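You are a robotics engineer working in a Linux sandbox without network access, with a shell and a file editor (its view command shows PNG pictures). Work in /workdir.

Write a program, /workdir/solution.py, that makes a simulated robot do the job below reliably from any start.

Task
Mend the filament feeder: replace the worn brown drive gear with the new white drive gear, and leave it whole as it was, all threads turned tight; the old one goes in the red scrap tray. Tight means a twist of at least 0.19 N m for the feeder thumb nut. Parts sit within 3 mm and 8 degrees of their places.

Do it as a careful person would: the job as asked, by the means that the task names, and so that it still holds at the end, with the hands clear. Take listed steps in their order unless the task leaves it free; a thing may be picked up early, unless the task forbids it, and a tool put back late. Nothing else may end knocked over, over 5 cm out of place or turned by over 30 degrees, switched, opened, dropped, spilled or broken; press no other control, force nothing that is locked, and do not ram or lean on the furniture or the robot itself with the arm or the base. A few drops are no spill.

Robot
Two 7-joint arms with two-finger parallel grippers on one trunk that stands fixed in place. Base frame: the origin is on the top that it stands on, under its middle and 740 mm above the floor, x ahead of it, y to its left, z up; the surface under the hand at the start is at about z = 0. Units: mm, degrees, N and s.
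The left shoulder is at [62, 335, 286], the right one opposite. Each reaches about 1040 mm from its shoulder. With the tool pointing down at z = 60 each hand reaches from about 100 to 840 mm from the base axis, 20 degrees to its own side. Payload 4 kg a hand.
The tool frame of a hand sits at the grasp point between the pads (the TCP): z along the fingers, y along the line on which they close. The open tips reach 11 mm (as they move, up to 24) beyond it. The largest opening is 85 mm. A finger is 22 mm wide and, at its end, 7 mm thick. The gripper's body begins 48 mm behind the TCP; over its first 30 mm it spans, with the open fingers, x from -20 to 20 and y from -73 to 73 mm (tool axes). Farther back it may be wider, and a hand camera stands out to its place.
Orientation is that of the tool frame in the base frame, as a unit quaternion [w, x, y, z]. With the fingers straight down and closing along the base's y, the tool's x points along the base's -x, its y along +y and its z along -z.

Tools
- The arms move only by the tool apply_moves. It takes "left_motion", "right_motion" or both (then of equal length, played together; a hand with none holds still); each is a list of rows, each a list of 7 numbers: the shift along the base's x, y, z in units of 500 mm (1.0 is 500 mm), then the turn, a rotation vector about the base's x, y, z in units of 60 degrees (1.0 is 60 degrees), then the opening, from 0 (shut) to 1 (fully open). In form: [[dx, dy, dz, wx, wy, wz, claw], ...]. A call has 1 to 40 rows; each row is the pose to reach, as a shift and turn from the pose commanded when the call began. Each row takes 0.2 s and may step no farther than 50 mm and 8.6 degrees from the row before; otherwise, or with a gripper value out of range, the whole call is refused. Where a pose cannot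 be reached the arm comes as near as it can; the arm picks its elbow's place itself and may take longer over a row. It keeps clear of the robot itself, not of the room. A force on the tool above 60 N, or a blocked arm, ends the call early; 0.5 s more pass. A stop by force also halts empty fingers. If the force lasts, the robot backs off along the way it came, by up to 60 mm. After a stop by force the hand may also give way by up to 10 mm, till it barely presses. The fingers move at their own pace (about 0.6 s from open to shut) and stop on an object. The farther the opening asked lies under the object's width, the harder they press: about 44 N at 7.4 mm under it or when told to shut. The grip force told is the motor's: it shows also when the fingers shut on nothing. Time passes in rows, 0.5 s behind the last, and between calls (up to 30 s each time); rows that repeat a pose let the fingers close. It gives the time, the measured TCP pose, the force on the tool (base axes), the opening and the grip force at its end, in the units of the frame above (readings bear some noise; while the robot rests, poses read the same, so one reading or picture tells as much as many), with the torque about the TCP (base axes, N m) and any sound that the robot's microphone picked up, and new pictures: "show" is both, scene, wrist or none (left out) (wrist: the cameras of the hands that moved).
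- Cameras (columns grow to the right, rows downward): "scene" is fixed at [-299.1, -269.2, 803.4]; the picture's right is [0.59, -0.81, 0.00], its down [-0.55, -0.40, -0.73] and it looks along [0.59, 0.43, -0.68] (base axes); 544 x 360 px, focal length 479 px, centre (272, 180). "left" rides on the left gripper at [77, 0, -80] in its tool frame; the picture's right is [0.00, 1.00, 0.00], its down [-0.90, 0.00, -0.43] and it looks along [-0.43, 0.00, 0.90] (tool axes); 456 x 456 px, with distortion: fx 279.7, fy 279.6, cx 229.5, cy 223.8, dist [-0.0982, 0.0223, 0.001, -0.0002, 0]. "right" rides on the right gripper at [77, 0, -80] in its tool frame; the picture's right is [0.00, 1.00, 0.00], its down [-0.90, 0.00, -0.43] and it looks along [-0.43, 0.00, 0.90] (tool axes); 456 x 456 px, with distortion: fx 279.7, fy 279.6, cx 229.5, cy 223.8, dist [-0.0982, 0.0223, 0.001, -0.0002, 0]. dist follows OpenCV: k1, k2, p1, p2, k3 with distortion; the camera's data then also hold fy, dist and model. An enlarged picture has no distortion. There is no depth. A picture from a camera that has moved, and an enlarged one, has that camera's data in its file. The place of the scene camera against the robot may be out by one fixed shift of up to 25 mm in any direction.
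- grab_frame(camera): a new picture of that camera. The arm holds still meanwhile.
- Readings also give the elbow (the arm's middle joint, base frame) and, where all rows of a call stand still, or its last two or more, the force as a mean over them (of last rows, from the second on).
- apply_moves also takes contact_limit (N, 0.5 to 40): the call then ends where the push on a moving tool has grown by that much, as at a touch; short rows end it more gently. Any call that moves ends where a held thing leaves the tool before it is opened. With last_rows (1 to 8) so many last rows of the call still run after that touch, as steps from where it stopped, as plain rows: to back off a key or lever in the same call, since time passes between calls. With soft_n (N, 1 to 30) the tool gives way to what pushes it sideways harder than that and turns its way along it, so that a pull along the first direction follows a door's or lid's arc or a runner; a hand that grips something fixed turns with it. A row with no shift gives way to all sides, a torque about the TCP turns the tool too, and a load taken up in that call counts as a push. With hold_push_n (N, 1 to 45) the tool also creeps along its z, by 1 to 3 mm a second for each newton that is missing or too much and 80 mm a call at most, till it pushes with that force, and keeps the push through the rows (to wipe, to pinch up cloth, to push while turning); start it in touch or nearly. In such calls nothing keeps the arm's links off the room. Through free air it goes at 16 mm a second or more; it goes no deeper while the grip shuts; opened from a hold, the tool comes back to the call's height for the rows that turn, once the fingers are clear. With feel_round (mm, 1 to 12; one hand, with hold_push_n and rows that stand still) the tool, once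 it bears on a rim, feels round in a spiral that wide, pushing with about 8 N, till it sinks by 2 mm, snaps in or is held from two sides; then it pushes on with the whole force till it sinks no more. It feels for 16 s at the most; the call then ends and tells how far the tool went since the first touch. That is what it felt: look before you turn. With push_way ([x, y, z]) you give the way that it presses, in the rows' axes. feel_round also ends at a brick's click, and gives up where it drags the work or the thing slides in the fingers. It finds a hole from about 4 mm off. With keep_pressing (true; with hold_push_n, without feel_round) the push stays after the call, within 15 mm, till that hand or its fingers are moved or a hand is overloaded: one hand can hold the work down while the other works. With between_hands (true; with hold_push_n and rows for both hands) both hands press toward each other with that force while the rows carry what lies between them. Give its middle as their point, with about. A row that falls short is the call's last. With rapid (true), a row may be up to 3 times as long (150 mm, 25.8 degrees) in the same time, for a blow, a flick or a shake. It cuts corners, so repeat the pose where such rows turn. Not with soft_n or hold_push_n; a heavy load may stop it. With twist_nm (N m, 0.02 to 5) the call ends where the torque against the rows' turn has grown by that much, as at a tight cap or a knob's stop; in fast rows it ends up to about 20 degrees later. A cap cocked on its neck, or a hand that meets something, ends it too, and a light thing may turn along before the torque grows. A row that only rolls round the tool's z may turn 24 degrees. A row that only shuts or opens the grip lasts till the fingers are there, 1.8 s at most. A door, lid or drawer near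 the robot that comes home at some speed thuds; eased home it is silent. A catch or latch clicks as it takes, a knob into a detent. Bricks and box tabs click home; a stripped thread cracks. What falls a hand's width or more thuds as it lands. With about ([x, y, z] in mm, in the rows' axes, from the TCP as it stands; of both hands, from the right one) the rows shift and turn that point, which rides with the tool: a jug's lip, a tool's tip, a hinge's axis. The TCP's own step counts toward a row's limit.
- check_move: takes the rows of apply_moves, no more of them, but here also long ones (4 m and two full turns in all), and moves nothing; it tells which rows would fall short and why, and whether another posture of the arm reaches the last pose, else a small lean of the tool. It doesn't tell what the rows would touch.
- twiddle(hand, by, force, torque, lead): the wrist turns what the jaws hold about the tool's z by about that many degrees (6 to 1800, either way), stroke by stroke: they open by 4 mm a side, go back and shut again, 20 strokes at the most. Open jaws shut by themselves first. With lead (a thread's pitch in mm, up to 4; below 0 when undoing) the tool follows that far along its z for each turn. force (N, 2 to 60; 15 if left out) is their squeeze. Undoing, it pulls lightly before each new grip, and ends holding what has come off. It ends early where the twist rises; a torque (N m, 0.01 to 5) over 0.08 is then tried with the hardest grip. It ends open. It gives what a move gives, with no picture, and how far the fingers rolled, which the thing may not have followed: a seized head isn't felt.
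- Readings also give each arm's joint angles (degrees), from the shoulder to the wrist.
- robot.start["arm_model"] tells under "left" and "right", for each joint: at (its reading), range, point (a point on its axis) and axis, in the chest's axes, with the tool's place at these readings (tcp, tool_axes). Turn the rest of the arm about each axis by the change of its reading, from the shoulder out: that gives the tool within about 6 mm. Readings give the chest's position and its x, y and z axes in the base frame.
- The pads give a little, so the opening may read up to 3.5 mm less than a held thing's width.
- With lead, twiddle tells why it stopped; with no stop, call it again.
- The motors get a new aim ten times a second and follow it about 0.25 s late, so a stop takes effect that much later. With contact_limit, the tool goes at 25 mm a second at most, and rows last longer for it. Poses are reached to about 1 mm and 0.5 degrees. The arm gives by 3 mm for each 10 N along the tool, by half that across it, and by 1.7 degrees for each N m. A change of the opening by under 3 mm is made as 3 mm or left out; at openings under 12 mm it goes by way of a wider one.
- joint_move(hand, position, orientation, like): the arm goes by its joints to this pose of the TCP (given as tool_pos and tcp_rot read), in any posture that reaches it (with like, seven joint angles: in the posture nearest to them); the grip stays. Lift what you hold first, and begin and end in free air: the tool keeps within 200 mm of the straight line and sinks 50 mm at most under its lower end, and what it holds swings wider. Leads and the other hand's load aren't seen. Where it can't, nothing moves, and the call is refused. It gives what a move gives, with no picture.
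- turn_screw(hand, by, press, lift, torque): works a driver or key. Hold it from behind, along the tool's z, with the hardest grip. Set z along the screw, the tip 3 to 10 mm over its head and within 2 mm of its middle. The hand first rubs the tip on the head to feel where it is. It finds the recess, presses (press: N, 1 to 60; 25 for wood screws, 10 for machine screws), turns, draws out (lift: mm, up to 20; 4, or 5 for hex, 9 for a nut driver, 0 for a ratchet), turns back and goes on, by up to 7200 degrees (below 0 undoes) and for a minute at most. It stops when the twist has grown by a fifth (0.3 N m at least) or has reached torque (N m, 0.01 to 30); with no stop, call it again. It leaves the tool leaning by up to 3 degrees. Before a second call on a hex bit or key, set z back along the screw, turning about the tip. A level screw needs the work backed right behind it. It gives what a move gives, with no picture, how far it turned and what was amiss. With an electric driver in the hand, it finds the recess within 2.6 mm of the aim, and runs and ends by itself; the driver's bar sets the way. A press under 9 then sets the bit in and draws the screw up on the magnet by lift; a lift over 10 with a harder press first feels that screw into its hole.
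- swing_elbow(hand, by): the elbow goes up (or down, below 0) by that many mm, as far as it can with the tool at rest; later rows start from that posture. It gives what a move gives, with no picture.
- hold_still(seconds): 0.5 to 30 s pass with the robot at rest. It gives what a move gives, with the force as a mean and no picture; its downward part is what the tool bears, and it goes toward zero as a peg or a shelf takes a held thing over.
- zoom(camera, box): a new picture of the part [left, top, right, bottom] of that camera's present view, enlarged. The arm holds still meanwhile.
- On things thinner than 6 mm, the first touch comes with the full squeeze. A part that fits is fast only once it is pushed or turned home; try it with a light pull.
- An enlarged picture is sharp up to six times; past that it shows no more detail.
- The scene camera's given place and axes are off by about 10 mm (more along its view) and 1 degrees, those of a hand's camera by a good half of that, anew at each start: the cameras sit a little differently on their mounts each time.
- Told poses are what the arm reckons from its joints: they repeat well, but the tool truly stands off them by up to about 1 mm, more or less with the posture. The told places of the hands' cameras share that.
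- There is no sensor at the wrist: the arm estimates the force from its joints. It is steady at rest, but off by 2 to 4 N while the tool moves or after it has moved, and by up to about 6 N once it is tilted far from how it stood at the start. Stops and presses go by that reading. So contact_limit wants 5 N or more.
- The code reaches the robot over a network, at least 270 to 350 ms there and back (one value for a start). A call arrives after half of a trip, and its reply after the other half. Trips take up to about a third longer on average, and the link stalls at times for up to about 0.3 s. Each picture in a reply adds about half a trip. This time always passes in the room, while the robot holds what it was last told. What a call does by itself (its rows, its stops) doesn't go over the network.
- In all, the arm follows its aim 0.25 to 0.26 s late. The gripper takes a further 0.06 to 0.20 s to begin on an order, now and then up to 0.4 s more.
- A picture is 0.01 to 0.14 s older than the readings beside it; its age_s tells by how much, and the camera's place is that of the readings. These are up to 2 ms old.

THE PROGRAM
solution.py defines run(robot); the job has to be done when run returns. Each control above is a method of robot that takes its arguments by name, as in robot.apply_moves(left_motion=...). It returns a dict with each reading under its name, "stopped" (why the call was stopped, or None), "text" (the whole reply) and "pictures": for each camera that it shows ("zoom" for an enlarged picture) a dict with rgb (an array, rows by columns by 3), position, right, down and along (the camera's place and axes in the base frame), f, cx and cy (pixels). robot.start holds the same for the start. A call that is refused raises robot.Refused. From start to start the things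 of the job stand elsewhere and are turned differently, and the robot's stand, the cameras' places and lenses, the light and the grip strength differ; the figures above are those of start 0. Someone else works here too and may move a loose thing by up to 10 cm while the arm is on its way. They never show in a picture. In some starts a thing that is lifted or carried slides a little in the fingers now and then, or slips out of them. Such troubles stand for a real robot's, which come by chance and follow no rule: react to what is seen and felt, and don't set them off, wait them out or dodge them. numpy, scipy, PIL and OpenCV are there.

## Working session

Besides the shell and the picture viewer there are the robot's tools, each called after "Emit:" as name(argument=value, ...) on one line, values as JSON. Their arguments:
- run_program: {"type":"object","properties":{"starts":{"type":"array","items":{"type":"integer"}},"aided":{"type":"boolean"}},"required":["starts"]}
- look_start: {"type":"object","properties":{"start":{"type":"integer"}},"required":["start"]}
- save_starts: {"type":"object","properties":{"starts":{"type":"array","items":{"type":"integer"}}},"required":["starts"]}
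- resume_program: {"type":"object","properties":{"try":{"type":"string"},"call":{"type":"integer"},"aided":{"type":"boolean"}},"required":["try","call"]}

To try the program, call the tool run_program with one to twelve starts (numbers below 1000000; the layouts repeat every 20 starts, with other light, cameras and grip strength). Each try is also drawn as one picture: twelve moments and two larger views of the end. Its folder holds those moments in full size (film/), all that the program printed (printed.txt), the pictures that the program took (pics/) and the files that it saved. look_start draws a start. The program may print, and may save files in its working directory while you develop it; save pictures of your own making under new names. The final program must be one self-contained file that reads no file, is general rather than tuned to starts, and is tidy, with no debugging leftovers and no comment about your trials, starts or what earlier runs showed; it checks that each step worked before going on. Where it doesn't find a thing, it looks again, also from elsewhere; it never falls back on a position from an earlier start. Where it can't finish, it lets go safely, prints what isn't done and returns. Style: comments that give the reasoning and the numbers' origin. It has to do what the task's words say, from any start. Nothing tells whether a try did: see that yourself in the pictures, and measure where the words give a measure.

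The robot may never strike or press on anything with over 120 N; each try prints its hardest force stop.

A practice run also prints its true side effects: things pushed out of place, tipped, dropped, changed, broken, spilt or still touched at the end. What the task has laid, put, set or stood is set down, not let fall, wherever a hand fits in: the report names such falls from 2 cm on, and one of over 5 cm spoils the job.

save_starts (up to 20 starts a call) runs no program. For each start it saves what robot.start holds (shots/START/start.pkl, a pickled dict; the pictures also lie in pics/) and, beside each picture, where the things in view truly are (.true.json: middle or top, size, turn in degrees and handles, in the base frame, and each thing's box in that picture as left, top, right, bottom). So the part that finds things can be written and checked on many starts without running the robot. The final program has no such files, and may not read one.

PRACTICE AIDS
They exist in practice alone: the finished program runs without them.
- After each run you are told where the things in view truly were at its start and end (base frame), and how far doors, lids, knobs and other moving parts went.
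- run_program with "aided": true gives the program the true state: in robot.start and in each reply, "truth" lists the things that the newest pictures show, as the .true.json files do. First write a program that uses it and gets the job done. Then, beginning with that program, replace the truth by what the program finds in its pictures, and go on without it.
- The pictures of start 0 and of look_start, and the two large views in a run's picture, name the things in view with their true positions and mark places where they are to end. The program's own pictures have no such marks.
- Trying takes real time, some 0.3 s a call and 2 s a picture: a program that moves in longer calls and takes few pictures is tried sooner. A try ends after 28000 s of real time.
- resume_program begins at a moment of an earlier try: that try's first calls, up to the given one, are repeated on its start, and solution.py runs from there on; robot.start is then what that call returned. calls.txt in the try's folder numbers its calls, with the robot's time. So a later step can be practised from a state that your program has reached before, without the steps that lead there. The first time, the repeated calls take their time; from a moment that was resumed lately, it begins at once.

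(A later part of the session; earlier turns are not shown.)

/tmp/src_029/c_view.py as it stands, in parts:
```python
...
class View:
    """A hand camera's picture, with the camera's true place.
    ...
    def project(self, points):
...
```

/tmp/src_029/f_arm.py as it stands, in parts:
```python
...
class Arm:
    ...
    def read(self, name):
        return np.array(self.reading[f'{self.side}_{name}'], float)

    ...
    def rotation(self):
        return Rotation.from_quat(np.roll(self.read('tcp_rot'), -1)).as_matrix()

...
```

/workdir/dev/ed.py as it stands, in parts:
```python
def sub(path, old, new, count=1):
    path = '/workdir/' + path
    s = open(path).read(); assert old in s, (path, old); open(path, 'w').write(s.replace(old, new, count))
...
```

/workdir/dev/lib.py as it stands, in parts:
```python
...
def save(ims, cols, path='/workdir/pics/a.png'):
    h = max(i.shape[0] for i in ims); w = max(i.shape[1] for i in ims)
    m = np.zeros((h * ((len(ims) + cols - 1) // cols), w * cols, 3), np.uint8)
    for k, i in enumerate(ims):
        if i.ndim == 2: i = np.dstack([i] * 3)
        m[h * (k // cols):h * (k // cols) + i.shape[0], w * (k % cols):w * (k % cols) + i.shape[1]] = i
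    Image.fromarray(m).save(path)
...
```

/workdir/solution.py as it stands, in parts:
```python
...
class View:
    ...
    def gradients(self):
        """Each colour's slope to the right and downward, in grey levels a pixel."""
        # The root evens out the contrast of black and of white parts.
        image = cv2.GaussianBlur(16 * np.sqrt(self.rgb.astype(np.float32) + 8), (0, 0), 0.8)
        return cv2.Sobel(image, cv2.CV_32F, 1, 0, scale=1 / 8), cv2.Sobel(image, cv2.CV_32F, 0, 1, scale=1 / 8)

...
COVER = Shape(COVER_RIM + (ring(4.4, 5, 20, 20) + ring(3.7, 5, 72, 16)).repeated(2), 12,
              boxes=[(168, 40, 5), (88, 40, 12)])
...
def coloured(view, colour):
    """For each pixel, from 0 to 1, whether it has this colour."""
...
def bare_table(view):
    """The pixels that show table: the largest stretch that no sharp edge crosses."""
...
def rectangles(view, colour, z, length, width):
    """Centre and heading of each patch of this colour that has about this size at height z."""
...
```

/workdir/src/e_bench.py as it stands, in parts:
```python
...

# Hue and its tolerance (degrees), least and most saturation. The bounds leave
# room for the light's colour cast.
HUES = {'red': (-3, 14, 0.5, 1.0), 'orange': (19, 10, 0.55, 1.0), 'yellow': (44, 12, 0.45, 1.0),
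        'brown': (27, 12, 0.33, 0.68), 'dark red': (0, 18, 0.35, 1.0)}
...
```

```bash
cd /workdir && cat src/c_view.py | sed -n 1,130p; python3 - <<'EOF'
from PIL import Image
import glob
fs=sorted(glob.glob('/workdir/runs/031_start301/pics/*_right.png'))[1:15]
im=Image.new('RGB',(456*4,456*2))
for i,f in enumerate([fs[k] for k in (1,2,3,4,8,9,10,11)]):
    im.paste(Image.open(f),(456*(i%4),456*(i//4)))
im.save('/tmp/m.png')
print(fs)
EOF
cat runs/031_start301/pics/022_right.json
```

```text
# ---------------------------------------------------------------------------
# Pictures
# ---------------------------------------------------------------------------

def sample(image, pixels):
    """Bilinear values at pixel places [..., 2]; zero outside the picture."""
    flat = pixels.reshape(-1, 2).astype(np.float32)
    count = len(flat)
    flat = np.vstack([flat, np.zeros((-count % 1024, 2), np.float32)]).reshape(-1, 1024, 2)
    values = cv2.remap(image, flat, None, cv2.INTER_LINEAR)
    return values.reshape(-1, *image.shape[2:])[:count].reshape(*pixels.shape[:-1], *image.shape[2:])


class View:
    """A hand camera's picture, with the camera's true place.

    `mount` is the camera's error on its mount, in its own axes: a shift in mm
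    and a rotation vector in degrees.
    """

    def __init__(self, picture, mount):
        self.picture = picture
        self.rgb = np.ascontiguousarray(picture['rgb'])
        self.told_axes = np.column_stack([picture['right'], picture['down'], picture['along']])
        self.focal = np.array([picture['f'], picture.get('fy', picture['f'])])
        # The camera data count from a pixel's corner, arrays from its middle.
        self.centre = np.array([picture['cx'], picture['cy']]) - 0.5
        self.lens = picture.get('dist')
        self._tensor = None
        self.remount(mount)

    def remount(self, mount):
        self.mount = mount
        self.axes = self.told_axes @ from_vector(mount[3:6])
        self.position = np.asarray(self.picture['position']) + self.told_axes @ mount[:3]

    def reduced(self, scale):
        """This view with fewer pixels."""
        rgb = cv2.resize(self.rgb, None, fx=scale, fy=scale, interpolation=cv2.INTER_AREA)
        lengths = {key: scale * self.picture[key] for key in ('f', 'fy', 'cx', 'cy') if key in self.picture}
        return View(dict(self.picture, rgb=rgb, **lengths), self.mount)

    def project(self, points):
        local = (np.asarray(points, float) - self.position) @ self.axes
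        flat = local[..., :2] / np.maximum(local[..., 2:], 1.0)
        if self.lens is not None:
            k1, k2, p1, p2, k3 = self.lens
            x, y = flat[..., 0], flat[..., 1]
            r2 = np.minimum(x * x + y * y, 4.0)
            radial = 1 + r2 * (k1 + r2 * (k2 + r2 * k3))
            flat = np.stack([x * radial + 2 * p1 * x * y + p2 * (r2 + 2 * x * x),
                             y * radial + p1 * (r2 + 2 * y * y) + 2 * p2 * x * y], -1)
        return flat * self.focal + self.centre

    def inside(self, pixels, margin=2):
        rows, columns = self.rgb.shape[:2]
        return ((pixels >= margin) & (pixels <= [columns - 1 - margin, rows - 1 - margin])).all(-1)

    def pixel_size(self, point):
        """mm that one pixel spans at this point."""
        return float((np.asarray(point) - self.position) @ self.axes[:, 2]) / self.focal[0]

    def trace(self, edges):
        """Where a wire model lies in the picture, and its normals there."""
        pixels = self.project(edges.points)
        along = self.project(edges.points + 0.1 * edges.tangents) - pixels
        along /= np.linalg.norm(along, axis=1, keepdims=True) + 1e-9
        return pixels, np.c_[-along[:, 1], along[:, 0]]

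    def gradients(self):
        """Each colour's slope to the right and downward, in grey levels a pixel."""
        # The root evens out the contrast of black and of white parts.
        image = cv2.GaussianBlur(16 * np.sqrt(self.rgb.astype(np.float32) + 8), (0, 0), 0.8)
        return cv2.Sobel(image, cv2.CV_32F, 1, 0, scale=1 / 8), cv2.Sobel(image, cv2.CV_32F, 0, 1, scale=1 / 8)

    def edge_strength(self, pixels, normals):
        """The colour slope across `normals` less the slope along them."""
        if self._tensor is None:
            dx, dy = self.gradients()
            self._tensor = np.dstack([(dx * dx).mean(2), (dx * dy).mean(2), (dy * dy).mean(2)])
        xx, xy, yy = np.moveaxis(sample(self._tensor, pixels), -1, 0)
        nx, ny = normals[..., 0], normals[..., 1]
        across = np.maximum(xx * nx * nx + 2 * xy * nx * ny + yy * ny * ny, 0)
        return np.maximum(np.sqrt(across) - np.sqrt(np.maximum(xx + yy - across, 0)), 0)

    def match(self, edges, shifts=np.zeros((1, 3))):
        """How well a wire model lies on edges, from 0 to 1, at each of these shifts."""
        _, normals = self.trace(edges)
        scores = []
        for part in np.array_split(shifts, 1 + len(shifts) // 2000):
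            strength = self.edge_strength(self.project(edges.points + part[:, None]), normals)
            # Saturation keeps a few strong edges from outvoting a whole faint outline.
            scores.append((strength / (strength + 4.0)).mean(1))
        return np.concatenate(scores)

    def search(self, edges, reach):
        """The level shift, within `reach` mm, that lays a wire model best on the picture."""
        step = 1.4 * self.pixel_size(edges.points.mean(0))
        shifts = lattice(around(reach, step), around(reach, step), [0])
        return shifts[self.match(edges, shifts).argmax()]

    def nearest_edges(self, edges, window):
        """For each model point the edge within `window` pixels: place, normal and weight."""
        pixels, normals = self.trace(edges)
        offsets = np.arange(-window, window + 0.01, 0.25)
        strength = self.edge_strength(pixels[:, None] + offsets[:, None] * normals[:, None], normals[:, None])
        strength = ndimage.gaussian_filter1d(strength, 1.5, axis=1, mode='nearest')
        best = strength.argmax(1)
        peak = strength[np.arange(len(best)), best]
        found = (best > 0) & (best < len(offsets) - 1) & self.inside(pixels)
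        return pixels + offsets[best, None] * normals, normals, found * peak / (peak + 4.0)


def fit_edges(model, start, spread, windows=(4, 3, 2, 2)):
    """Least-squares fit of wire models to pictures.

    `model(values)` gives a list of (view, edges). `spread` says how far each
    value is likely to lie from `start`; it only holds those values that the
    pictures leave open.
    """
    start = np.array(start, float)
    values = start.copy()
    for window in windows:
        targets = [view.nearest_edges(edges, window) for view, edges in model(values)]

        def misses(trial):
            parts = [weight * ((view.project(edges.points) - place) * normal).sum(1)
                     for (view, edges), (place, normal, weight) in zip(model(trial), targets)]
['/workdir/runs/031_start301/pics/010_right.png', '/workdir/runs/031_start301/pics/013_right.png', '/workdir/runs/031_start301/pics/018_right.png', '/workdir/runs/031_start301/pics/022_right.png', '/workdir/runs/031_start301/pics/027_right.png', '/workdir/runs/031_start301/pics/030_right.png', '/workdir/runs/031_start301/pics/034_right.png', '/workdir/runs/031_start301/pics/038_right.png', '/workdir/runs/031_start301/pics/042_right.png', '/workdir/runs/031_start301/pics/047_right.png', '/workdir/runs/031_start301/pics/050_right.png', '/workdir/runs/031_start301/pics/056_right.png', '/workdir/runs/031_start301/pics/059_right.png', '/workdir/runs/031_start301/pics/063_right.png']
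{"position": [164.7, 226.5, 410.7], "right": [0.0042, 1.0, -0.0007], "down": [0.9052, -0.0035, 0.4249], "along": [0.4249, -0.0024, -0.9053], "f": 279.7, "cx": 229.5, "cy": 223.8, "fy": 279.6, "dist": [-0.0982, 0.0223, 0.001, -0.0002, 0], "model": "radial", "age_s": 0.047}
```

View /tmp/m.png

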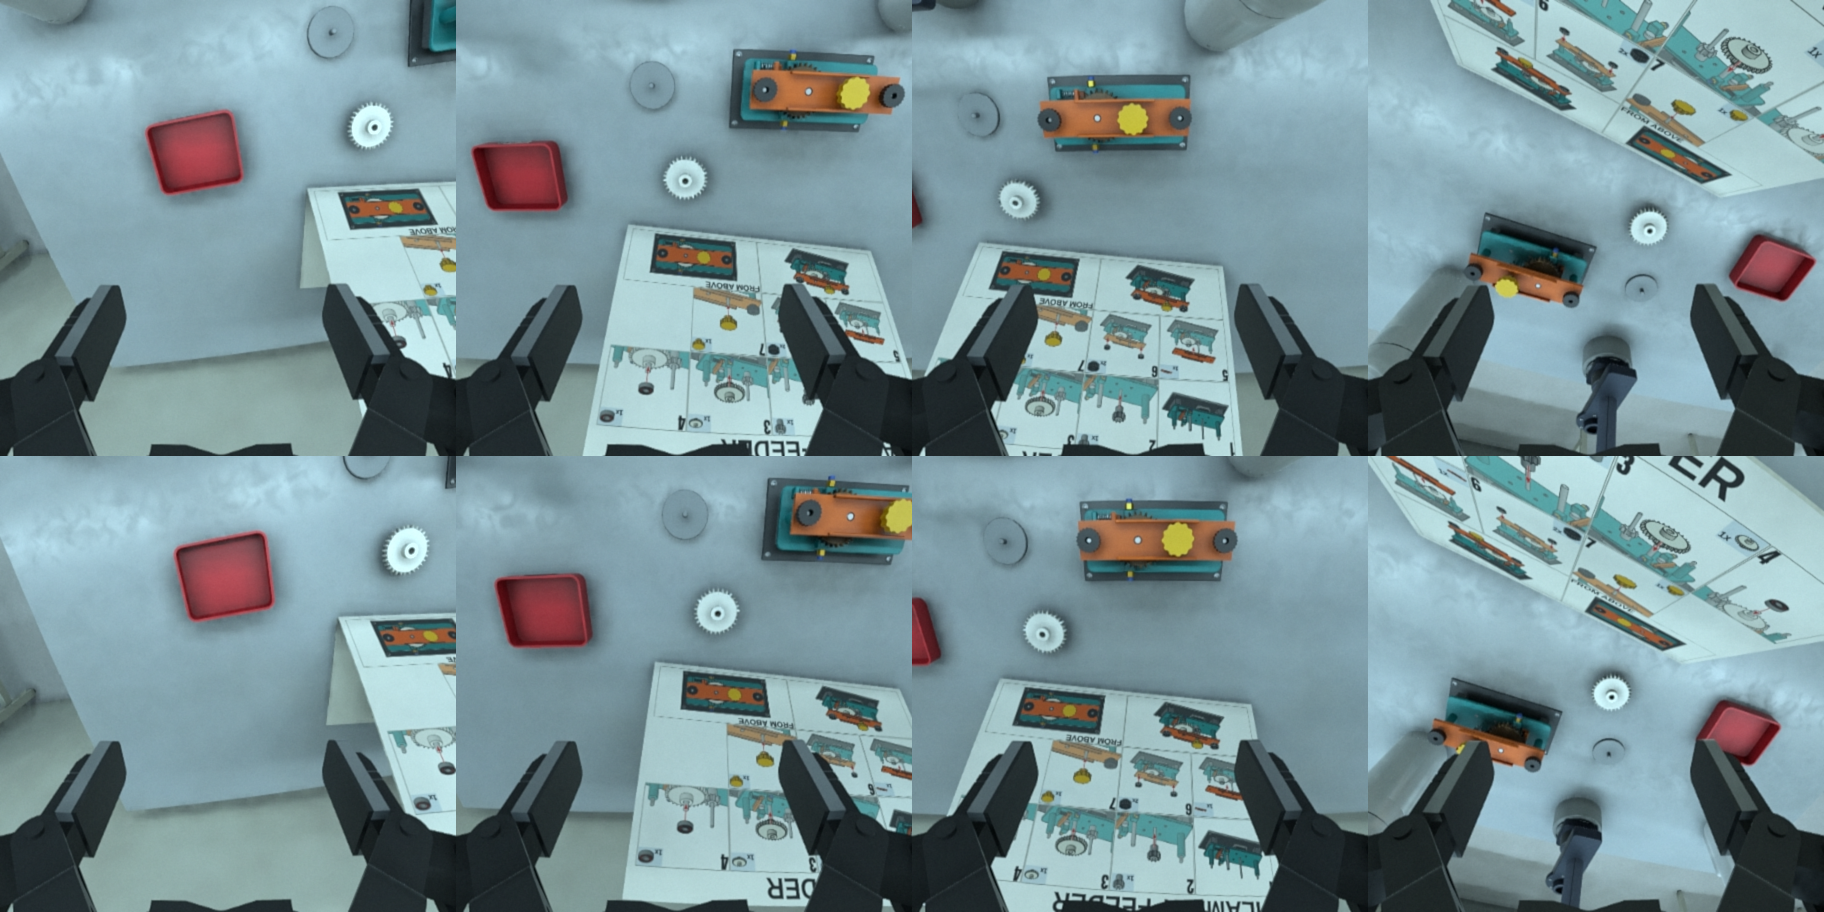

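```bash
cd /workdir && cat > /tmp/t.py <<'EOF'
import json,numpy as np,cv2,sys
from PIL import Image
sys.path.insert(0,'/workdir')
import solution as S
def load(f):
    d=json.load(open(f[:-4]+'.json')); d['rgb']=np.array(Image.open(f).convert('RGB')); return S.View(d,np.zeros(6))
for n in ('018','022','027','050'):
    v=load(f'runs/031_start301/pics/{n}_right.png')
    hsv=cv2.cvtColor(v.rgb.astype(np.float32)/255,cv2.COLOR_RGB2HSV)
    def at(p):
        x,y=np.rint(v.project(np.array(p,float))).astype(int); 
        if not(2<x<454 and 2<y<454): return None
        return hsv[y-2:y+3,x-2:x+3].reshape(-1,3).mean(0).round(2)
    print(n,'wheel',at([185,220,100]),'cover',at([185,160,79]),'tray',at([300,-200,4]),'median rgb',np.median(v.rgb.reshape(-1,3),0), [ (c.round(),round(a)) for c,a in S.rectangles(v,'orange',79,*S.COVER.boxes[0][:2])], S.coloured(v,'yellow').sum())
EOF
python3 /tmp/t.py; grep -n "coloured(\|\.rgb\|HUES" src/*.py; sed -n 130,260p src/c_view.py; ls runs | tail -40 | tr '\n' ' '; ls runs | wc -l; ls shots 2>/dev/null | wc -l
```

```text
018 wheel [58.3   0.61  0.79] cover [24.15  0.64  0.75] tray [354.7    0.64   0.61] median rgb [128. 156. 165.] [] 702.0
022 wheel [57.94  0.67  0.77] cover [23.55  0.6   0.72] tray None median rgb [125. 154. 163.] [(array([190., 196.,   0.]), 87)] 584.0
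027 wheel [58.02  0.6   0.77] cover [23.15  0.58  0.74] tray [353.24   0.52   0.67] median rgb [139. 169. 179.] [(array([180., 204.,   0.]), 91)] 497.0
050 wheel [58.06  0.66  0.75] cover [23.34  0.57  0.71] tray None median rgb [121. 148. 156.] [] 677.0
src/c_view.py:25:        self.rgb = np.ascontiguousarray(picture['rgb'])
src/c_view.py:41:        rgb = cv2.resize(self.rgb, None, fx=scale, fy=scale, interpolation=cv2.INTER_AREA)
src/c_view.py:58:        rows, columns = self.rgb.shape[:2]
src/c_view.py:75:        image = cv2.GaussianBlur(16 * np.sqrt(self.rgb.astype(np.float32) + 8), (0, 0), 0.8)
src/d_parts.py:65:        mask = np.zeros(view.rgb.shape[:2], np.uint8)
src/d_parts.py:76:            inside, mask = self.outline(view, position, rotation), coloured(view, colour)
src/d_parts.py:246:            hubs.append(2 * sample(coloured(view, 'yellow'), face).mean())
src/e_bench.py:41:HUES = {'red': (-3, 14, 0.5, 1.0), 'orange': (19, 10, 0.55, 1.0), 'yellow': (44, 12, 0.45, 1.0),
src/e_bench.py:45:def coloured(view, colour):
src/e_bench.py:47:    hue, saturation, value = np.moveaxis(cv2.cvtColor(view.rgb.astype(np.float32) / 255, cv2.COLOR_RGB2HSV), -1, 0)
src/e_bench.py:48:    if colour in HUES:
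src/e_bench.py:49:        middle, spread, least, most = HUES[colour]
src/e_bench.py:94:    mask = BENCH.flatten(view, coloured(view, colour), z) > 0.5
src/f_arm.py:234:        pixels, side = now.project(points), min(now.rgb.shape[:2])
src/g_workplace.py:169:                yellow = coloured(view, 'yellow')
src/g_workplace.py:244:        return sample(coloured(view, thing.colour), pixels[view.inside(pixels)]).sum() > 0.15 * len(points)
src/g_workplace.py:341:                alike = 0.0 if other.colour == thing.colour else 0.2 if {other.colour, thing.colour} <= set(HUES) else 1.0
src/g_workplace.py:344:        return share * coloured(view, thing.colour)
                     for (view, edges), (place, normal, weight) in zip(model(trial), targets)]
            return np.concatenate(parts + [(trial - start) / spread])

        values = least_squares(misses, values, loss='soft_l1', f_scale=0.4, max_nfev=12).x
    return values
028_start172 028_start173 028_start175 028_start176 028_start178 028_start179 028_start181 028_start184 029_start185 029_start186 029_start187 029_start188 029_start189 029_start190 029_start191 029_start192 029_start193 029_start194 029_start196 029_start197 030_start200 030_start201 030_start202 030_start203 030_start204 030_start205 030_start206 030_start207 031_start300 031_start301 031_start302 031_start303 031_start304 031_start305 031_start306 031_start307 031_start308 031_start309 031_start310 031_start311 143
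20
```

```bash
cd /workdir && sed -n 205,260p src/f_arm.py; cat > /tmp/t2.py <<'EOF'
import json,numpy as np,cv2,sys,glob,os,pickle
from PIL import Image
sys.path.insert(0,'/workdir')
import solution as S
def load(f):
    d=json.load(open(f[:-4]+'.json')); d['rgb']=np.array(Image.open(f).convert('RGB')); return S.View(d,np.zeros(6))
seen=set(); out=[]
for r in sorted(glob.glob('runs/*'))[::-1]:
    s=r.split('start')[-1]
    if s in seen: continue
    fs=sorted(glob.glob(r+'/pics/*_right.png'))
    if len(fs)<6: continue
    seen.add(s)
    t=[]
    for f in fs[:8]:
        v=load(f); m=S.bare_table(v)>0.5
        t.append(np.median(v.rgb[m],0))
    t=np.array(t); 
    g=t/t.mean(1,keepdims=True)
    print(r,len(fs),np.median(t,0).round(),np.median(g,0).round(3),g.std(0).round(3), g[0].round(3))
EOF
python3 /tmp/t2.py
```

```text
        return 'every row is in reach' in self.robot.check_move(**{f'{self.side}_motion': self.rows(poses[1:])})['text']

    def twiddle(self, **arguments):
        """Gives the reason why it stopped; empty if it ran on to its end."""
        reading = self.call('twiddle', hand=self.side, **arguments)
        self.opening = 0.0 if self.read('grasp_force') > 5 else self.width
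        return ' '.join([line for line in reading['text'].splitlines() if line.startswith('stopped')])


class Camera:
    """The camera on an arm's hand."""

    def __init__(self, arm):
        self.arm, self.mount = arm, np.zeros(6)
        first = View(arm.reading['pictures'][arm.side], self.mount)
        self.data = first.picture
        self.offset, self.axes = (first.position - arm.position) @ arm.rotation, arm.rotation.T @ first.told_axes

    def whole(self):
        return View(self.arm.robot.grab_frame(camera=self.arm.side)['pictures'][self.arm.side], self.mount)

    def close(self, points, margin):
        """An enlarged picture of these points, with `margin` mm round them."""
        # The arm creeps by half a millimetre after a move; picture and reading have to agree.
        self.arm.call('hold_still', seconds=0.5)
        points = np.reshape(points, (-1, 3))
        right, down, along = (self.arm.rotation @ self.axes).T
        now = View(dict(self.data, position=self.arm.position + self.arm.rotation @ self.offset,
                        right=right, down=down, along=along), self.mount)
        pixels, side = now.project(points), min(now.rgb.shape[:2])
        low, high = pixels.min(0), pixels.max(0)
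        # Past six times an enlargement shows no more.
        size = int(np.clip((high - low).max() + 2 * margin / now.pixel_size(points.mean(0)), side / 5, side))
        left, top = (int(corner) for corner in np.clip((low + high - size) / 2, 0, side - size))
        reply = self.arm.robot.zoom(camera=self.arm.side, box=[left, top, left + size, top + size])
        return View(reply['pictures']['zoom'], self.mount)
runs/031_start311 8 [165. 161. 154.] [1.03  1.009 0.961] [0.002 0.001 0.002] [1.03  1.011 0.959]
runs/031_start310 12 [153. 150. 143.] [1.028 1.009 0.966] [0.003 0.002 0.003] [1.023 1.009 0.968]
runs/031_start309 8 [150. 142. 126.] [1.082 1.019 0.898] [0.004 0.001 0.003] [1.088 1.02  0.892]
runs/031_start308 8 [146. 142. 138.] [1.026 1.004 0.97 ] [0.001 0.002 0.001] [1.028 1.    0.972]
runs/031_start307 8 [174. 170. 160.] [1.036 1.012 0.952] [0.003 0.002 0.002] [1.037 1.014 0.95 ]
runs/031_start306 8 [132. 133. 126.] [1.008 1.024 0.968] [0.004 0.002 0.003] [1.008 1.024 0.969]
runs/031_start305 8 [144. 140. 136.] [1.029 1.    0.971] [0.001 0.002 0.001] [1.029 1.    0.971]
runs/031_start304 8 [134. 134. 129.] [1.011 1.015 0.974] [0.004 0.002 0.003] [1.008 1.015 0.977]
runs/031_start303 10 [154. 150. 139.] [1.041 1.016 0.942] [0.004 0.002 0.003] [1.044 1.015 0.941]
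runs/031_start302 8 [95. 95. 94.] [1.004 1.005 0.991] [0.002 0.003 0.003] [1.004 1.004 0.993]
runs/031_start301 113 [140. 172. 183.] [0.848 1.042 1.109] [0.004 0.002 0.003] [0.848 1.042 1.109]
runs/031_start300 8 [165. 154. 147.] [1.058 0.996 0.945] [0.003 0.002 0.003] [1.058 0.994 0.948]
runs/030_start207 72 [158. 155. 151.] [1.02 1.   0.98] [0.002 0.001 0.003] [1.021 1.    0.979]
runs/030_start206 105 [150. 141. 130.] [1.071 1.005 0.925] [0.001 0.002 0.002] [1.069 1.005 0.926]
runs/030_start205 135 [162. 162. 154.] [1.007 1.015 0.978] [0.007 0.002 0.008] [1.002 1.015 0.983]
runs/030_start204 86 [172. 160. 148.] [1.081 0.999 0.921] [0.004 0.001 0.003] [1.081 0.998 0.921]
runs/030_start203 161 [172. 173. 163.] [1.013 1.023 0.963] [0.004 0.002 0.003] [1.012 1.025 0.962]
runs/030_start202 66 [142. 142. 134.] [1.024 1.018 0.957] [0.002 0.002 0.002] [1.025 1.018 0.957]
runs/030_start201 71 [158. 159. 154.] [1.008 1.013 0.977] [0.004 0.001 0.003] [1.009 1.015 0.977]
runs/030_start200 37 [120. 119. 111.] [1.032 1.016 0.952] [0.004 0.002 0.003] [1.029 1.02  0.951]
runs/029_start197 8 [106. 104. 100.] [1.022 1.012 0.965] [0.004 0.002 0.003] [1.023 1.013 0.964]
runs/029_start196 8 [166. 157. 142.] [1.068 1.011 0.921] [0.005 0.002 0.007] [1.07  1.013 0.917]
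runs/029_start194 8 [152. 157. 154.] [0.989 1.015 0.996] [0.003 0.002 0.002] [0.987 1.013 1.   ]
runs/029_start193 10 [136. 140. 137.] [0.988 1.017 0.995] [0.002 0.002 0.002] [0.988 1.017 0.995]
runs/029_start192 10 [165. 162. 150.] [1.04  1.018 0.942] [0.004 0.001 0.004] [1.038 1.019 0.943]
runs/029_start191 8 [158. 157. 152.] [1.019 1.006 0.976] [0.003 0.001 0.003] [1.019 1.005 0.976]
runs/029_start190 10 [162. 170. 176.] [0.956 1.005 1.038] [0.002 0.001 0.002] [0.956 1.006 1.039]
runs/029_start189 97 [159. 166. 160.] [0.983 1.025 0.992] [0.004 0.002 0.003] [0.98  1.026 0.993]
runs/029_start188 8 [164. 154. 142.] [1.074 1.002 0.921] [0.004 0.002 0.003] [1.073 1.002 0.925]
runs/029_start187 8 [138. 138. 133.] [1.013 1.014 0.972] [0.002 0.002 0.003] [1.012 1.012 0.976]
runs/029_start186 8 [175. 176. 172.] [1.003 1.014 0.983] [0.003 0.002 0.002] [1.002 1.014 0.984]
runs/029_start185 8 [148. 144. 133.] [1.038 1.018 0.946] [0.005 0.003 0.007] [1.038 1.018 0.943]
runs/028_start184 18 [158. 160. 162.] [0.986 1.001 1.013] [0.003 0.002 0.001] [0.987 1.    1.013]
runs/028_start181 8 [142. 142. 140.] [1.01  1.002 0.988] [0.003 0.002 0.001] [1.01  1.002 0.988]
runs/028_start179 8 [126. 132. 132.] [0.97  1.018 1.012] [0.005 0.003 0.006] [0.968 1.02  1.012]
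runs/028_start178 8 [144. 144. 141.] [1.001 1.007 0.992] [0.005 0.002 0.004] [1.    1.007 0.993]
runs/028_start176 8 [140. 139. 136.] [1.015 1.007 0.979] [0.003 0.003 0.005] [1.015 1.007 0.978]
runs/028_start175 10 [165. 160. 155.] [1.029 1.002 0.968] [0.003 0.001 0.002] [1.031 1.    0.969]
runs/028_start173 41 [136. 136. 132.] [1.011 1.011 0.978] [0.003 0.001 0.002] [1.01 1.01 0.98]
runs/028_start172 8 [176. 166. 154.] [1.063 1.008 0.928] [0.003 0.002 0.002] [1.066 1.006 0.928]
runs/028_start171 24 [156. 148. 138.] [1.056 1.009 0.935] [0.001 0.002 0.002] [1.057 1.009 0.934]
runs/028_start170 7 [151. 148. 143.] [1.023 1.005 0.971] [0.004 0.002 0.002] [1.024 1.004 0.972]
runs/028_start168 8 [160. 163. 158.] [1.001 1.014 0.984] [0.004 0.002 0.002] [1.002 1.014 0.984]
runs/028_start166 96 [153. 152. 149.] [1.011 1.004 0.984] [0.003 0.001 0.003] [1.011 1.004 0.984]
runs/027_start138 48 [140. 137. 121.] [1.056 1.033 0.911] [0.005 0.002 0.006] [1.056 1.033 0.911]
runs/027_start136 74 [121. 119. 117.] [1.012 1.003 0.986] [0.004 0.002 0.003] [1.011 1.003 0.986]
runs/027_start135 26 [178. 168. 160.] [1.056 0.998 0.946] [0.002 0.001 0.002] [1.054 0.998 0.948]
runs/027_start134 52 [138. 144. 136.] [0.993 1.029 0.977] [0.003 0.002 0.004] [0.99  1.028 0.982]
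runs/027_start133 43 [168. 168. 160.] [1.018 1.013 0.969] [0.003 0.001 0.002] [1.019 1.012 0.969]
runs/027_start132 54 [152. 159. 154.] [0.979 1.025 0.998] [0.004 0.002 0.004] [0.978 1.024 0.998]
runs/027_start131 34 [146. 143. 134.] [1.037 1.015 0.947] [0.004 0.002 0.003] [1.035 1.014 0.95 ]
runs/027_start130 74 [176. 174. 166.] [1.021 1.01  0.969] [0.004 0.001 0.003] [1.018 1.011 0.971]
runs/025_start165 10 [148. 146. 142.] [1.018 1.005 0.976] [0.003 0.003 0.005] [1.018 1.005 0.977]
runs/025_start157 8 [132. 130. 124.] [1.023 1.01  0.966] [0.003 0.003 0.003] [1.022 1.014 0.965]
runs/025_start154 7 [160. 160. 154.] [1.015 1.012 0.974] [0.003 0.001 0.003] [1.013 1.013 0.974]
runs/025_start149 10 [172. 179. 173.] [0.987 1.024 0.989] [0.004 0.002 0.003] [0.988 1.024 0.988]
runs/025_start148 108 [180. 171. 158.] [1.058 1.008 0.933] [0.002 0.002 0.002] [1.057 1.01  0.933]
runs/025_start147 8 [186. 186. 177.] [1.018 1.017 0.965] [0.003 0.001 0.003] [1.021 1.014 0.965]
runs/025_start146 8 [127. 133. 131.] [0.978 1.02  1.003] [0.003 0.001 0.003] [0.978 1.019 1.003]
runs/025_start145 18 [150. 153. 143.] [1.005 1.025 0.97 ] [0.004 0.003 0.006] [1.002 1.025 0.973]
runs/025_start143 8 [144. 146. 140.] [1.004 1.018 0.977] [0.004 0.002 0.003] [1.    1.019 0.981]
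runs/025_start142 8 [154. 156. 152.] [0.997 1.015 0.987] [0.003 0.001 0.003] [0.996 1.015 0.989]
runs/025_start141 110 [192. 184. 176.] [1.04  1.002 0.958] [0.003 0.002 0.002] [1.039 1.002 0.959]
runs/025_start140 8 [146. 143. 132.] [1.045 1.014 0.941] [0.003 0.002 0.003] [1.046 1.017 0.938]
runs/024_start129 26 [130. 133. 127.] [0.999 1.025 0.977] [0.003 0.002 0.002] [1.    1.023 0.977]
runs/024_start127 58 [176. 162. 146.] [1.087 1.006 0.907] [0.003 0.001 0.003] [1.086 1.006 0.908]
runs/024_start126 122 [150. 148. 144.] [1.023 1.002 0.975] [0.004 0.002 0.003] [1.02  1.005 0.975]
runs/024_start123 10 [156. 150. 136.] [1.063 1.018 0.92 ] [0.004 0.001 0.003] [1.063 1.018 0.919]
runs/024_start121 10 [156. 154. 142.] [1.036 1.023 0.942] [0.003 0.002 0.003] [1.036 1.023 0.941]
runs/024_start120 156 [144. 142. 136.] [1.022 1.008 0.97 ] [0.003 0.002 0.002] [1.022 1.007 0.97 ]
runs/023_start119 10 [158. 154. 148.] [1.029 1.004 0.967] [0.003 0.002 0.003] [1.027 1.004 0.969]
runs/023_start118 8 [147. 153. 154.] [0.972 1.013 1.015] [0.004 0.003 0.003] [0.975 1.009 1.016]
runs/023_start116 10 [141. 138. 134.] [1.024 1.002 0.973] [0.002 0.002 0.002] [1.023 1.    0.977]
runs/023_start115 8 [163. 156. 145.] [1.054 1.008 0.938] [0.004 0.002 0.004] [1.053 1.007 0.941]
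runs/023_start113 8 [176. 176. 168.] [1.013 1.015 0.973] [0.003 0.002 0.004] [1.011 1.017 0.972]
runs/023_start112 8 [139. 139. 136.] [1.007 1.007 0.986] [0.002 0.002 0.001] [1.01  1.003 0.987]
runs/023_start111 8 [154. 156. 153.] [0.998 1.011 0.992] [0.003 0.002 0.001] [0.994 1.013 0.994]
runs/023_start110 8 [152. 141. 133.] [1.068 0.994 0.939] [0.002 0.002 0.002] [1.067 0.993 0.941]
runs/023_start108 8 [152. 147. 138.] [1.045 1.009 0.947] [0.003 0.001 0.003] [1.044 1.009 0.946]
runs/023_start105 8 [141. 145. 141.] [0.992 1.016 0.991] [0.003 0.003 0.002] [0.993 1.014 0.993]
runs/023_start104 8 [136. 136. 132.] [1.01 1.01 0.98] [0.001 0.001 0.002] [1.01 1.01 0.98]
runs/023_start102 105 [134. 134. 132.] [1.005 1.004 0.99 ] [0.002 0.002 0.002] [1.008 1.    0.992]
runs/022_start5 8 [181. 176. 160.] [1.052 1.018 0.93 ] [0.001 0.002 0.002] [1.051 1.017 0.931]
runs/022_start3 8 [163. 166. 160.] [0.999 1.017 0.984] [0.004 0.002 0.003] [0.998 1.017 0.985]
runs/022_start2 7 [145. 151. 152.] [0.967 1.009 1.023] [0.004 0.002 0.004] [0.962 1.012 1.026]
runs/022_start15 8 [174. 163. 158.] [1.053 0.988 0.958] [0.004 0.002 0.003] [1.053 0.989 0.958]
runs/020_start9 73 [166. 162. 152.] [1.033 1.014 0.953] [0.005 0.002 0.004] [1.033 1.014 0.953]
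runs/020_start4 7 [154. 154. 146.] [1.018 1.019 0.963] [0.004 0.002 0.003] [1.019 1.019 0.963]
runs/020_start12 10 [172. 170. 156.] [1.04  1.022 0.939] [0.004 0.001 0.003] [1.04  1.022 0.938]
runs/020_start1 6 [158. 154. 144.] [1.035 1.016 0.95 ] [0.003 0.002 0.004] [1.035 1.015 0.949]
runs/016_start8 6 [154. 148. 144.] [1.043 0.994 0.964] [0.005 0.001 0.005] [1.044 0.994 0.961]
runs/016_start0 8 [152. 152. 146.] [1.009 1.013 0.978] [0.003 0.002 0.003] [1.007 1.015 0.978]
```

```bash
cd /workdir && cat > /tmp/e.py <<'EOF'
exec(open('/workdir/dev/ed.py').read())
sub('src/f_arm.py', """arm.rotation.T @ first.told_axes

    def whole(self):
        return View(self.arm.robot.grab_frame(camera=self.arm.side)['pictures'][self.arm.side], self.mount)
""", """arm.rotation.T @ first.told_axes
        # Light and camera tint all pictures alike, and the table under the hand shows how.
        table = np.median(first.rgb[bare_table(first) > 0], axis=0)
        self.gains = TABLE_GREY * table.mean() / table

    def develop(self, picture):
        \"\"\"The view of a picture, with the colour cast taken out.\"\"\"
        rgb = np.clip(np.rint(picture['rgb'] * self.gains), 0, 255).astype(np.uint8)
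        return View(dict(picture, rgb=rgb), self.mount)

    def whole(self):
        return self.develop(self.arm.robot.grab_frame(camera=self.arm.side)['pictures'][self.arm.side])
""")
sub('src/f_arm.py', "        return View(reply['pictures']['zoom'], self.mount)\n", "        return self.develop(reply['pictures']['zoom'])\n")
sub('src/e_bench.py', """# Hue and its tolerance (degrees), least and most saturation. The bounds leave
# room for the light's colour cast.
""", """# The table's red, green and blue in plain light, against their mean: a slightly warm grey.
TABLE_GREY = np.array([1.02, 1.01, 0.97])
# Hue and its tolerance (degrees), least and most saturation in that light. The bounds
# leave room for shadow and gleam.
""")
EOF
python3 /tmp/e.py; dev/build.sh; grep -n "View(" src/*.py; grep -n "View\|Camera" dev/wrap.py; ls shots shots/0 | head -40
```

```text
1880 solution.py
src/c_view.py:43:        return View(dict(self.picture, rgb=rgb, **lengths), self.mount)
src/f_arm.py:219:        first = View(arm.reading['pictures'][arm.side], self.mount)
src/f_arm.py:229:        return View(dict(picture, rgb=rgb), self.mount)
src/f_arm.py:240:        now = View(dict(self.data, position=self.arm.position + self.arm.rotation @ self.offset,
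74:_trace(Camera, 'whole', lambda s, r: '%s %s' % (_f(s.arm.position), s.arm.read('joint angles').round().tolist()), True)
98:    Camera.__init__ = _cam
shots:
0
1
10
11
12
13
14
15
16
17
18
19
2
3
4
5
6
7
8
9

shots/0:
pics
start.pkl
```

Emit:
save_starts(starts=[400,401,402,403,404,405,406,407,408,409,410,411,412,413,414,415,416,417,418,301])

```text
shots/400: start.pkl, pics/000_scene.true.json, pics/000_right.true.json, pics/000_left.true.json
shots/401: start.pkl, pics/000_scene.true.json, pics/000_right.true.json, pics/000_left.true.json
shots/402: start.pkl, pics/000_scene.true.json, pics/000_right.true.json, pics/000_left.true.json
shots/403: start.pkl, pics/000_scene.true.json, pics/000_right.true.json, pics/000_left.true.json
shots/404: start.pkl, pics/000_scene.true.json, pics/000_right.true.json, pics/000_left.true.json
shots/405: start.pkl, pics/000_scene.true.json, pics/000_right.true.json, pics/000_left.true.json
shots/406: start.pkl, pics/000_scene.true.json, pics/000_right.true.json, pics/000_left.true.json
shots/407: start.pkl, pics/000_scene.true.json, pics/000_right.true.json, pics/000_left.true.json
shots/408: start.pkl, pics/000_scene.true.json, pics/000_right.true.json, pics/000_left.true.json
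shots/409: start.pkl, pics/000_scene.true.json, pics/000_right.true.json, pics/000_left.true.json
shots/410: start.pkl, pics/000_scene.true.json, pics/000_right.true.json, pics/000_left.true.json
shots/411: start.pkl, pics/000_scene.true.json, pics/000_right.true.json, pics/000_left.true.json
shots/412: start.pkl, pics/000_scene.true.json, pics/000_right.true.json, pics/000_left.true.json
shots/413: start.pkl, pics/000_scene.true.json, pics/000_right.true.json, pics/000_left.true.json
shots/414: start.pkl, pics/000_scene.true.json, pics/000_right.true.json, pics/000_left.true.json
shots/415: start.pkl, pics/000_scene.true.json, pics/000_right.true.json, pics/000_left.true.json
shots/416: start.pkl, pics/000_scene.true.json, pics/000_right.true.json, pics/000_left.true.json
shots/417: start.pkl, pics/000_scene.true.json, pics/000_right.true.json, pics/000_left.true.json
shots/418: start.pkl, pics/000_scene.true.json, pics/000_right.true.json, pics/000_left.true.json
shots/301: start.pkl, pics/000_scene.true.json, pics/000_right.true.json, pics/000_left.true.json
```

```bash
cd /workdir; cat > dev/camstats.py <<'EOF'
import json,numpy as np,cv2,sys,glob,os,pickle
from PIL import Image
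sys.path.insert(0,'/workdir')
import solution as S
def load(f):
    d=json.load(open(f[:-4]+'.json')); d['rgb']=np.array(Image.open(f).convert('RGB')); return S.View(d,np.zeros(6))
def stats(f):
    v=load(f); m=S.bare_table(v)>0.5
    t=np.median(v.rgb[m],0)
    g=v.rgb.astype(np.float32).mean(2)
    noise=1.48*np.median(abs((g-cv2.GaussianBlur(g,(0,0),1.5))[m]))
    dx,dy=v.gradients(); sl=np.sqrt((dx*dx+dy*dy).mean(2))
    # sharpness: ratio of fine to coarse gradient on strongest edges (fingers)
    def gr(s):
        b=cv2.GaussianBlur(g,(0,0),s); return np.hypot(cv2.Sobel(b,cv2.CV_32F,1,0),cv2.Sobel(b,cv2.CV_32F,0,1))
    a,b=gr(0.5)[280:],gr(2.5)[280:]
    return t.mean(),t/t.mean(),noise,np.percentile(a,99.3)/np.percentile(b,99.3),m.mean(),np.median(sl),v.focal[0]
rows=[]
for pat in sys.argv[1:]:
  for d in sorted(glob.glob(pat)):
    f=d+'/pics/000_right.png'
    if os.path.exists(f): rows.append((d,)+stats(f))
A=np.array([[r[1],*r[2],*r[3:]] for r in rows])
names='bright r g b noise sharp share slope f'.split()
print(len(rows))
for k,n in enumerate(names):
    o=np.argsort(A[:,k])
    print(n,'med %.3f'%np.median(A[:,k]),'low',[(rows[i][0].split('/')[-1],round(A[i,k],2)) for i in o[:3]],'high',[(rows[i][0].split('/')[-1],round(A[i,k],2)) for i in o[::-1][:3]])
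EOF
python3 dev/camstats.py 'runs/*' | sed 's/np.float64//g'; python3 dev/camstats.py 'shots/4*' | sed 's/np.float64//g'
```

```text
131
bright med 146.667 low [('031_start302', (92.67)), ('029_start197', (102.67)), ('030_start200', (116.67))] high [('025_start141', (185.67)), ('029_start190', (181.0)), ('027_start135', (178.33))]
r med 1.018 low [('031_start301', (0.85)), ('013_start18', (0.96)), ('029_start190', (0.96))] high [('031_start309', (1.09)), ('024_start127', (1.09)), ('030_start204', (1.08))]
g med 1.014 low [('022_start15', (0.99)), ('021_start15', (0.99)), ('023_start110', (0.99))] high [('031_start301', (1.04)), ('013_start18', (1.04)), ('027_start138', (1.03))]
b med 0.972 low [('031_start309', (0.89)), ('024_start127', (0.91)), ('027_start138', (0.91))] high [('031_start301', (1.11)), ('029_start190', (1.04)), ('022_start2', (1.03))]
noise med 1.069 low [('023_start116', (0.55)), ('030_start202', (0.6)), ('031_start304', (0.61))] high [('013_start12', (2.14)), ('016_start12', (2.14)), ('020_start12', (2.14))]
sharp med 2.561 low [('028_start176', (1.79)), ('014_start13', (1.88)), ('021_start13', (1.88))] high [('028_start184', (3.4)), ('023_start108', (3.32)), ('023_start104', (3.29))]
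share med 0.418 low [('028_start175', (0.26)), ('023_start108', (0.3)), ('031_start308', (0.31))] high [('031_start303', (0.52)), ('027_start136', (0.52)), ('028_start179', (0.5))]
slope med 0.596 low [('031_start304', (0.36)), ('029_start196', (0.38)), ('023_start116', (0.38))] high [('012_start14', (0.95)), ('013_start14', (0.95)), ('030_start207', (0.92))]
f med 279.700 low [('002_start0', (279.7)), ('003_start0', (279.7)), ('011_start11', (279.7))] high [('031_start311', (279.7)), ('031_start310', (279.7)), ('031_start309', (279.7))]
20
bright med 145.667 low [('407', (128.33)), ('410', (128.67)), ('418', (130.67))] high [('417', (180.67)), ('408', (169.33)), ('402', (168.0))]
r med 1.018 low [('410', (0.99)), ('408', (0.99)), ('406', (0.99))] high [('403', (1.07)), ('416', (1.05)), ('401', (1.04))]
g med 1.012 low [('406', (1.0)), ('409', (1.0)), ('408', (1.0))] high [('401', (1.03)), ('405', (1.03)), ('412', (1.02))]
b med 0.969 low [('403', (0.92)), ('401', (0.93)), ('416', (0.93))] high [('406', (1.01)), ('408', (1.0)), ('410', (1.0))]
noise med 1.132 low [('402', (0.62)), ('406', (0.66)), ('413', (0.69))] high [('404', (1.91)), ('416', (1.86)), ('417', (1.85))]
sharp med 2.558 low [('402', (2.07)), ('416', (2.14)), ('411', (2.15))] high [('410', (3.6)), ('406', (3.23)), ('405', (3.11))]
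share med 0.426 low [('408', (0.3)), ('417', (0.33)), ('415', (0.35))] high [('416', (0.52)), ('413', (0.5)), ('404', (0.48))]
slope med 0.599 low [('413', (0.42)), ('400', (0.42)), ('402', (0.45))] high [('404', (0.91)), ('417', (0.89)), ('410', (0.87))]
f med 279.700 low [('4', (279.7)), ('400', (279.7)), ('401', (279.7))] high [('418', (279.7)), ('417', (279.7)), ('416', (279.7))]
```

Emit:
save_starts(starts=[420,421,422,423,424,425,426,427,428,429,430,431,432,433,434,435,436,437,438,439])

```text
shots/420: start.pkl, pics/000_scene.true.json, pics/000_right.true.json, pics/000_left.true.json
shots/421: start.pkl, pics/000_scene.true.json, pics/000_right.true.json, pics/000_left.true.json
shots/422: start.pkl, pics/000_scene.true.json, pics/000_right.true.json, pics/000_left.true.json
shots/423: start.pkl, pics/000_scene.true.json, pics/000_right.true.json, pics/000_left.true.json
shots/424: start.pkl, pics/000_scene.true.json, pics/000_right.true.json, pics/000_left.true.json
shots/425: start.pkl, pics/000_scene.true.json, pics/000_right.true.json, pics/000_left.true.json
shots/426: start.pkl, pics/000_scene.true.json, pics/000_right.true.json, pics/000_left.true.json
shots/427: start.pkl, pics/000_scene.true.json, pics/000_right.true.json, pics/000_left.true.json
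shots/428: start.pkl, pics/000_scene.true.json, pics/000_right.true.json, pics/000_left.true.json
shots/429: start.pkl, pics/000_scene.true.json, pics/000_right.true.json, pics/000_left.true.json
shots/430: start.pkl, pics/000_scene.true.json, pics/000_right.true.json, pics/000_left.true.json
shots/431: start.pkl, pics/000_scene.true.json, pics/000_right.true.json, pics/000_left.true.json
shots/432: start.pkl, pics/000_scene.true.json, pics/000_right.true.json, pics/000_left.true.json
shots/433: start.pkl, pics/000_scene.true.json, pics/000_right.true.json, pics/000_left.true.json
shots/434: start.pkl, pics/000_scene.true.json, pics/000_right.true.json, pics/000_left.true.json
shots/435: start.pkl, pics/000_scene.true.json, pics/000_right.true.json, pics/000_left.true.json
shots/436: start.pkl, pics/000_scene.true.json, pics/000_right.true.json, pics/000_left.true.json
shots/437: start.pkl, pics/000_scene.true.json, pics/000_right.true.json, pics/000_left.true.json
shots/438: start.pkl, pics/000_scene.true.json, pics/000_right.true.json, pics/000_left.true.json
shots/439: start.pkl, pics/000_scene.true.json, pics/000_right.true.json, pics/000_left.true.json
```

Emit:
save_starts(starts=[440,441,442,443,444,445,446,447,448,449,450,451,452,453,454,455,456,457,458,459])

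```text
shots/440: start.pkl, pics/000_scene.true.json, pics/000_right.true.json, pics/000_left.true.json
shots/441: start.pkl, pics/000_scene.true.json, pics/000_right.true.json, pics/000_left.true.json
shots/442: start.pkl, pics/000_scene.true.json, pics/000_right.true.json, pics/000_left.true.json
shots/443: start.pkl, pics/000_scene.true.json, pics/000_right.true.json, pics/000_left.true.json
shots/444: start.pkl, pics/000_scene.true.json, pics/000_right.true.json, pics/000_left.true.json
shots/445: start.pkl, pics/000_scene.true.json, pics/000_right.true.json, pics/000_left.true.json
shots/446: start.pkl, pics/000_scene.true.json, pics/000_right.true.json, pics/000_left.true.json
shots/447: start.pkl, pics/000_scene.true.json, pics/000_right.true.json, pics/000_left.true.json
shots/448: start.pkl, pics/000_scene.true.json, pics/000_right.true.json, pics/000_left.true.json
shots/449: start.pkl, pics/000_scene.true.json, pics/000_right.true.json, pics/000_left.true.json
shots/450: start.pkl, pics/000_scene.true.json, pics/000_right.true.json, pics/000_left.true.json
shots/451: start.pkl, pics/000_scene.true.json, pics/000_right.true.json, pics/000_left.true.json
shots/452: start.pkl, pics/000_scene.true.json, pics/000_right.true.json, pics/000_left.true.json
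shots/453: start.pkl, pics/000_scene.true.json, pics/000_right.true.json, pics/000_left.true.json
shots/454: start.pkl, pics/000_scene.true.json, pics/000_right.true.json, pics/000_left.true.json
shots/455: start.pkl, pics/000_scene.true.json, pics/000_right.true.json, pics/000_left.true.json
shots/456: start.pkl, pics/000_scene.true.json, pics/000_right.true.json, pics/000_left.true.json
shots/457: start.pkl, pics/000_scene.true.json, pics/000_right.true.json, pics/000_left.true.json
shots/458: start.pkl, pics/000_scene.true.json, pics/000_right.true.json, pics/000_left.true.json
shots/459: start.pkl, pics/000_scene.true.json, pics/000_right.true.json, pics/000_left.true.json
```

Emit:
save_starts(starts=[460,461,462,463,464,465,466,467,468,469,470,471,472,473,474,475,476,477,478,479])

```text
shots/460: start.pkl, pics/000_scene.true.json, pics/000_right.true.json, pics/000_left.true.json
shots/461: start.pkl, pics/000_scene.true.json, pics/000_right.true.json, pics/000_left.true.json
shots/462: start.pkl, pics/000_scene.true.json, pics/000_right.true.json, pics/000_left.true.json
shots/463: start.pkl, pics/000_scene.true.json, pics/000_right.true.json, pics/000_left.true.json
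shots/464: start.pkl, pics/000_scene.true.json, pics/000_right.true.json, pics/000_left.true.json
shots/465: start.pkl, pics/000_scene.true.json, pics/000_right.true.json, pics/000_left.true.json
shots/466: start.pkl, pics/000_scene.true.json, pics/000_right.true.json, pics/000_left.true.json
shots/467: start.pkl, pics/000_scene.true.json, pics/000_right.true.json, pics/000_left.true.json
shots/468: start.pkl, pics/000_scene.true.json, pics/000_right.true.json, pics/000_left.true.json
shots/469: start.pkl, pics/000_scene.true.json, pics/000_right.true.json, pics/000_left.true.json
shots/470: start.pkl, pics/000_scene.true.json, pics/000_right.true.json, pics/000_left.true.json
shots/471: start.pkl, pics/000_scene.true.json, pics/000_right.true.json, pics/000_left.true.json
shots/472: start.pkl, pics/000_scene.true.json, pics/000_right.true.json, pics/000_left.true.json
shots/473: start.pkl, pics/000_scene.true.json, pics/000_right.true.json, pics/000_left.true.json
shots/474: start.pkl, pics/000_scene.true.json, pics/000_right.true.json, pics/000_left.true.json
shots/475: start.pkl, pics/000_scene.true.json, pics/000_right.true.json, pics/000_left.true.json
shots/476: start.pkl, pics/000_scene.true.json, pics/000_right.true.json, pics/000_left.true.json
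shots/477: start.pkl, pics/000_scene.true.json, pics/000_right.true.json, pics/000_left.true.json
shots/478: start.pkl, pics/000_scene.true.json, pics/000_right.true.json, pics/000_left.true.json
shots/479: start.pkl, pics/000_scene.true.json, pics/000_right.true.json, pics/000_left.true.json
```

Emit:
save_starts(starts=[480,481,482,483,484,485,486,487,488,489,490,491,492,493,494,495,496,497,498,499])

```text
shots/480: start.pkl, pics/000_scene.true.json, pics/000_right.true.json, pics/000_left.true.json
shots/481: start.pkl, pics/000_scene.true.json, pics/000_right.true.json, pics/000_left.true.json
shots/482: start.pkl, pics/000_scene.true.json, pics/000_right.true.json, pics/000_left.true.json
shots/483: start.pkl, pics/000_scene.true.json, pics/000_right.true.json, pics/000_left.true.json
shots/484: start.pkl, pics/000_scene.true.json, pics/000_right.true.json, pics/000_left.true.json
shots/485: start.pkl, pics/000_scene.true.json, pics/000_right.true.json, pics/000_left.true.json
shots/486: start.pkl, pics/000_scene.true.json, pics/000_right.true.json, pics/000_left.true.json
shots/487: start.pkl, pics/000_scene.true.json, pics/000_right.true.json, pics/000_left.true.json
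shots/488: start.pkl, pics/000_scene.true.json, pics/000_right.true.json, pics/000_left.true.json
shots/489: start.pkl, pics/000_scene.true.json, pics/000_right.true.json, pics/000_left.true.json
shots/490: start.pkl, pics/000_scene.true.json, pics/000_right.true.json, pics/000_left.true.json
shots/491: start.pkl, pics/000_scene.true.json, pics/000_right.true.json, pics/000_left.true.json
shots/492: start.pkl, pics/000_scene.true.json, pics/000_right.true.json, pics/000_left.true.json
shots/493: start.pkl, pics/000_scene.true.json, pics/000_right.true.json, pics/000_left.true.json
shots/494: start.pkl, pics/000_scene.true.json, pics/000_right.true.json, pics/000_left.true.json
shots/495: start.pkl, pics/000_scene.true.json, pics/000_right.true.json, pics/000_left.true.json
shots/496: start.pkl, pics/000_scene.true.json, pics/000_right.true.json, pics/000_left.true.json
shots/497: start.pkl, pics/000_scene.true.json, pics/000_right.true.json, pics/000_left.true.json
shots/498: start.pkl, pics/000_scene.true.json, pics/000_right.true.json, pics/000_left.true.json
shots/499: start.pkl, pics/000_scene.true.json, pics/000_right.true.json, pics/000_left.true.json
```

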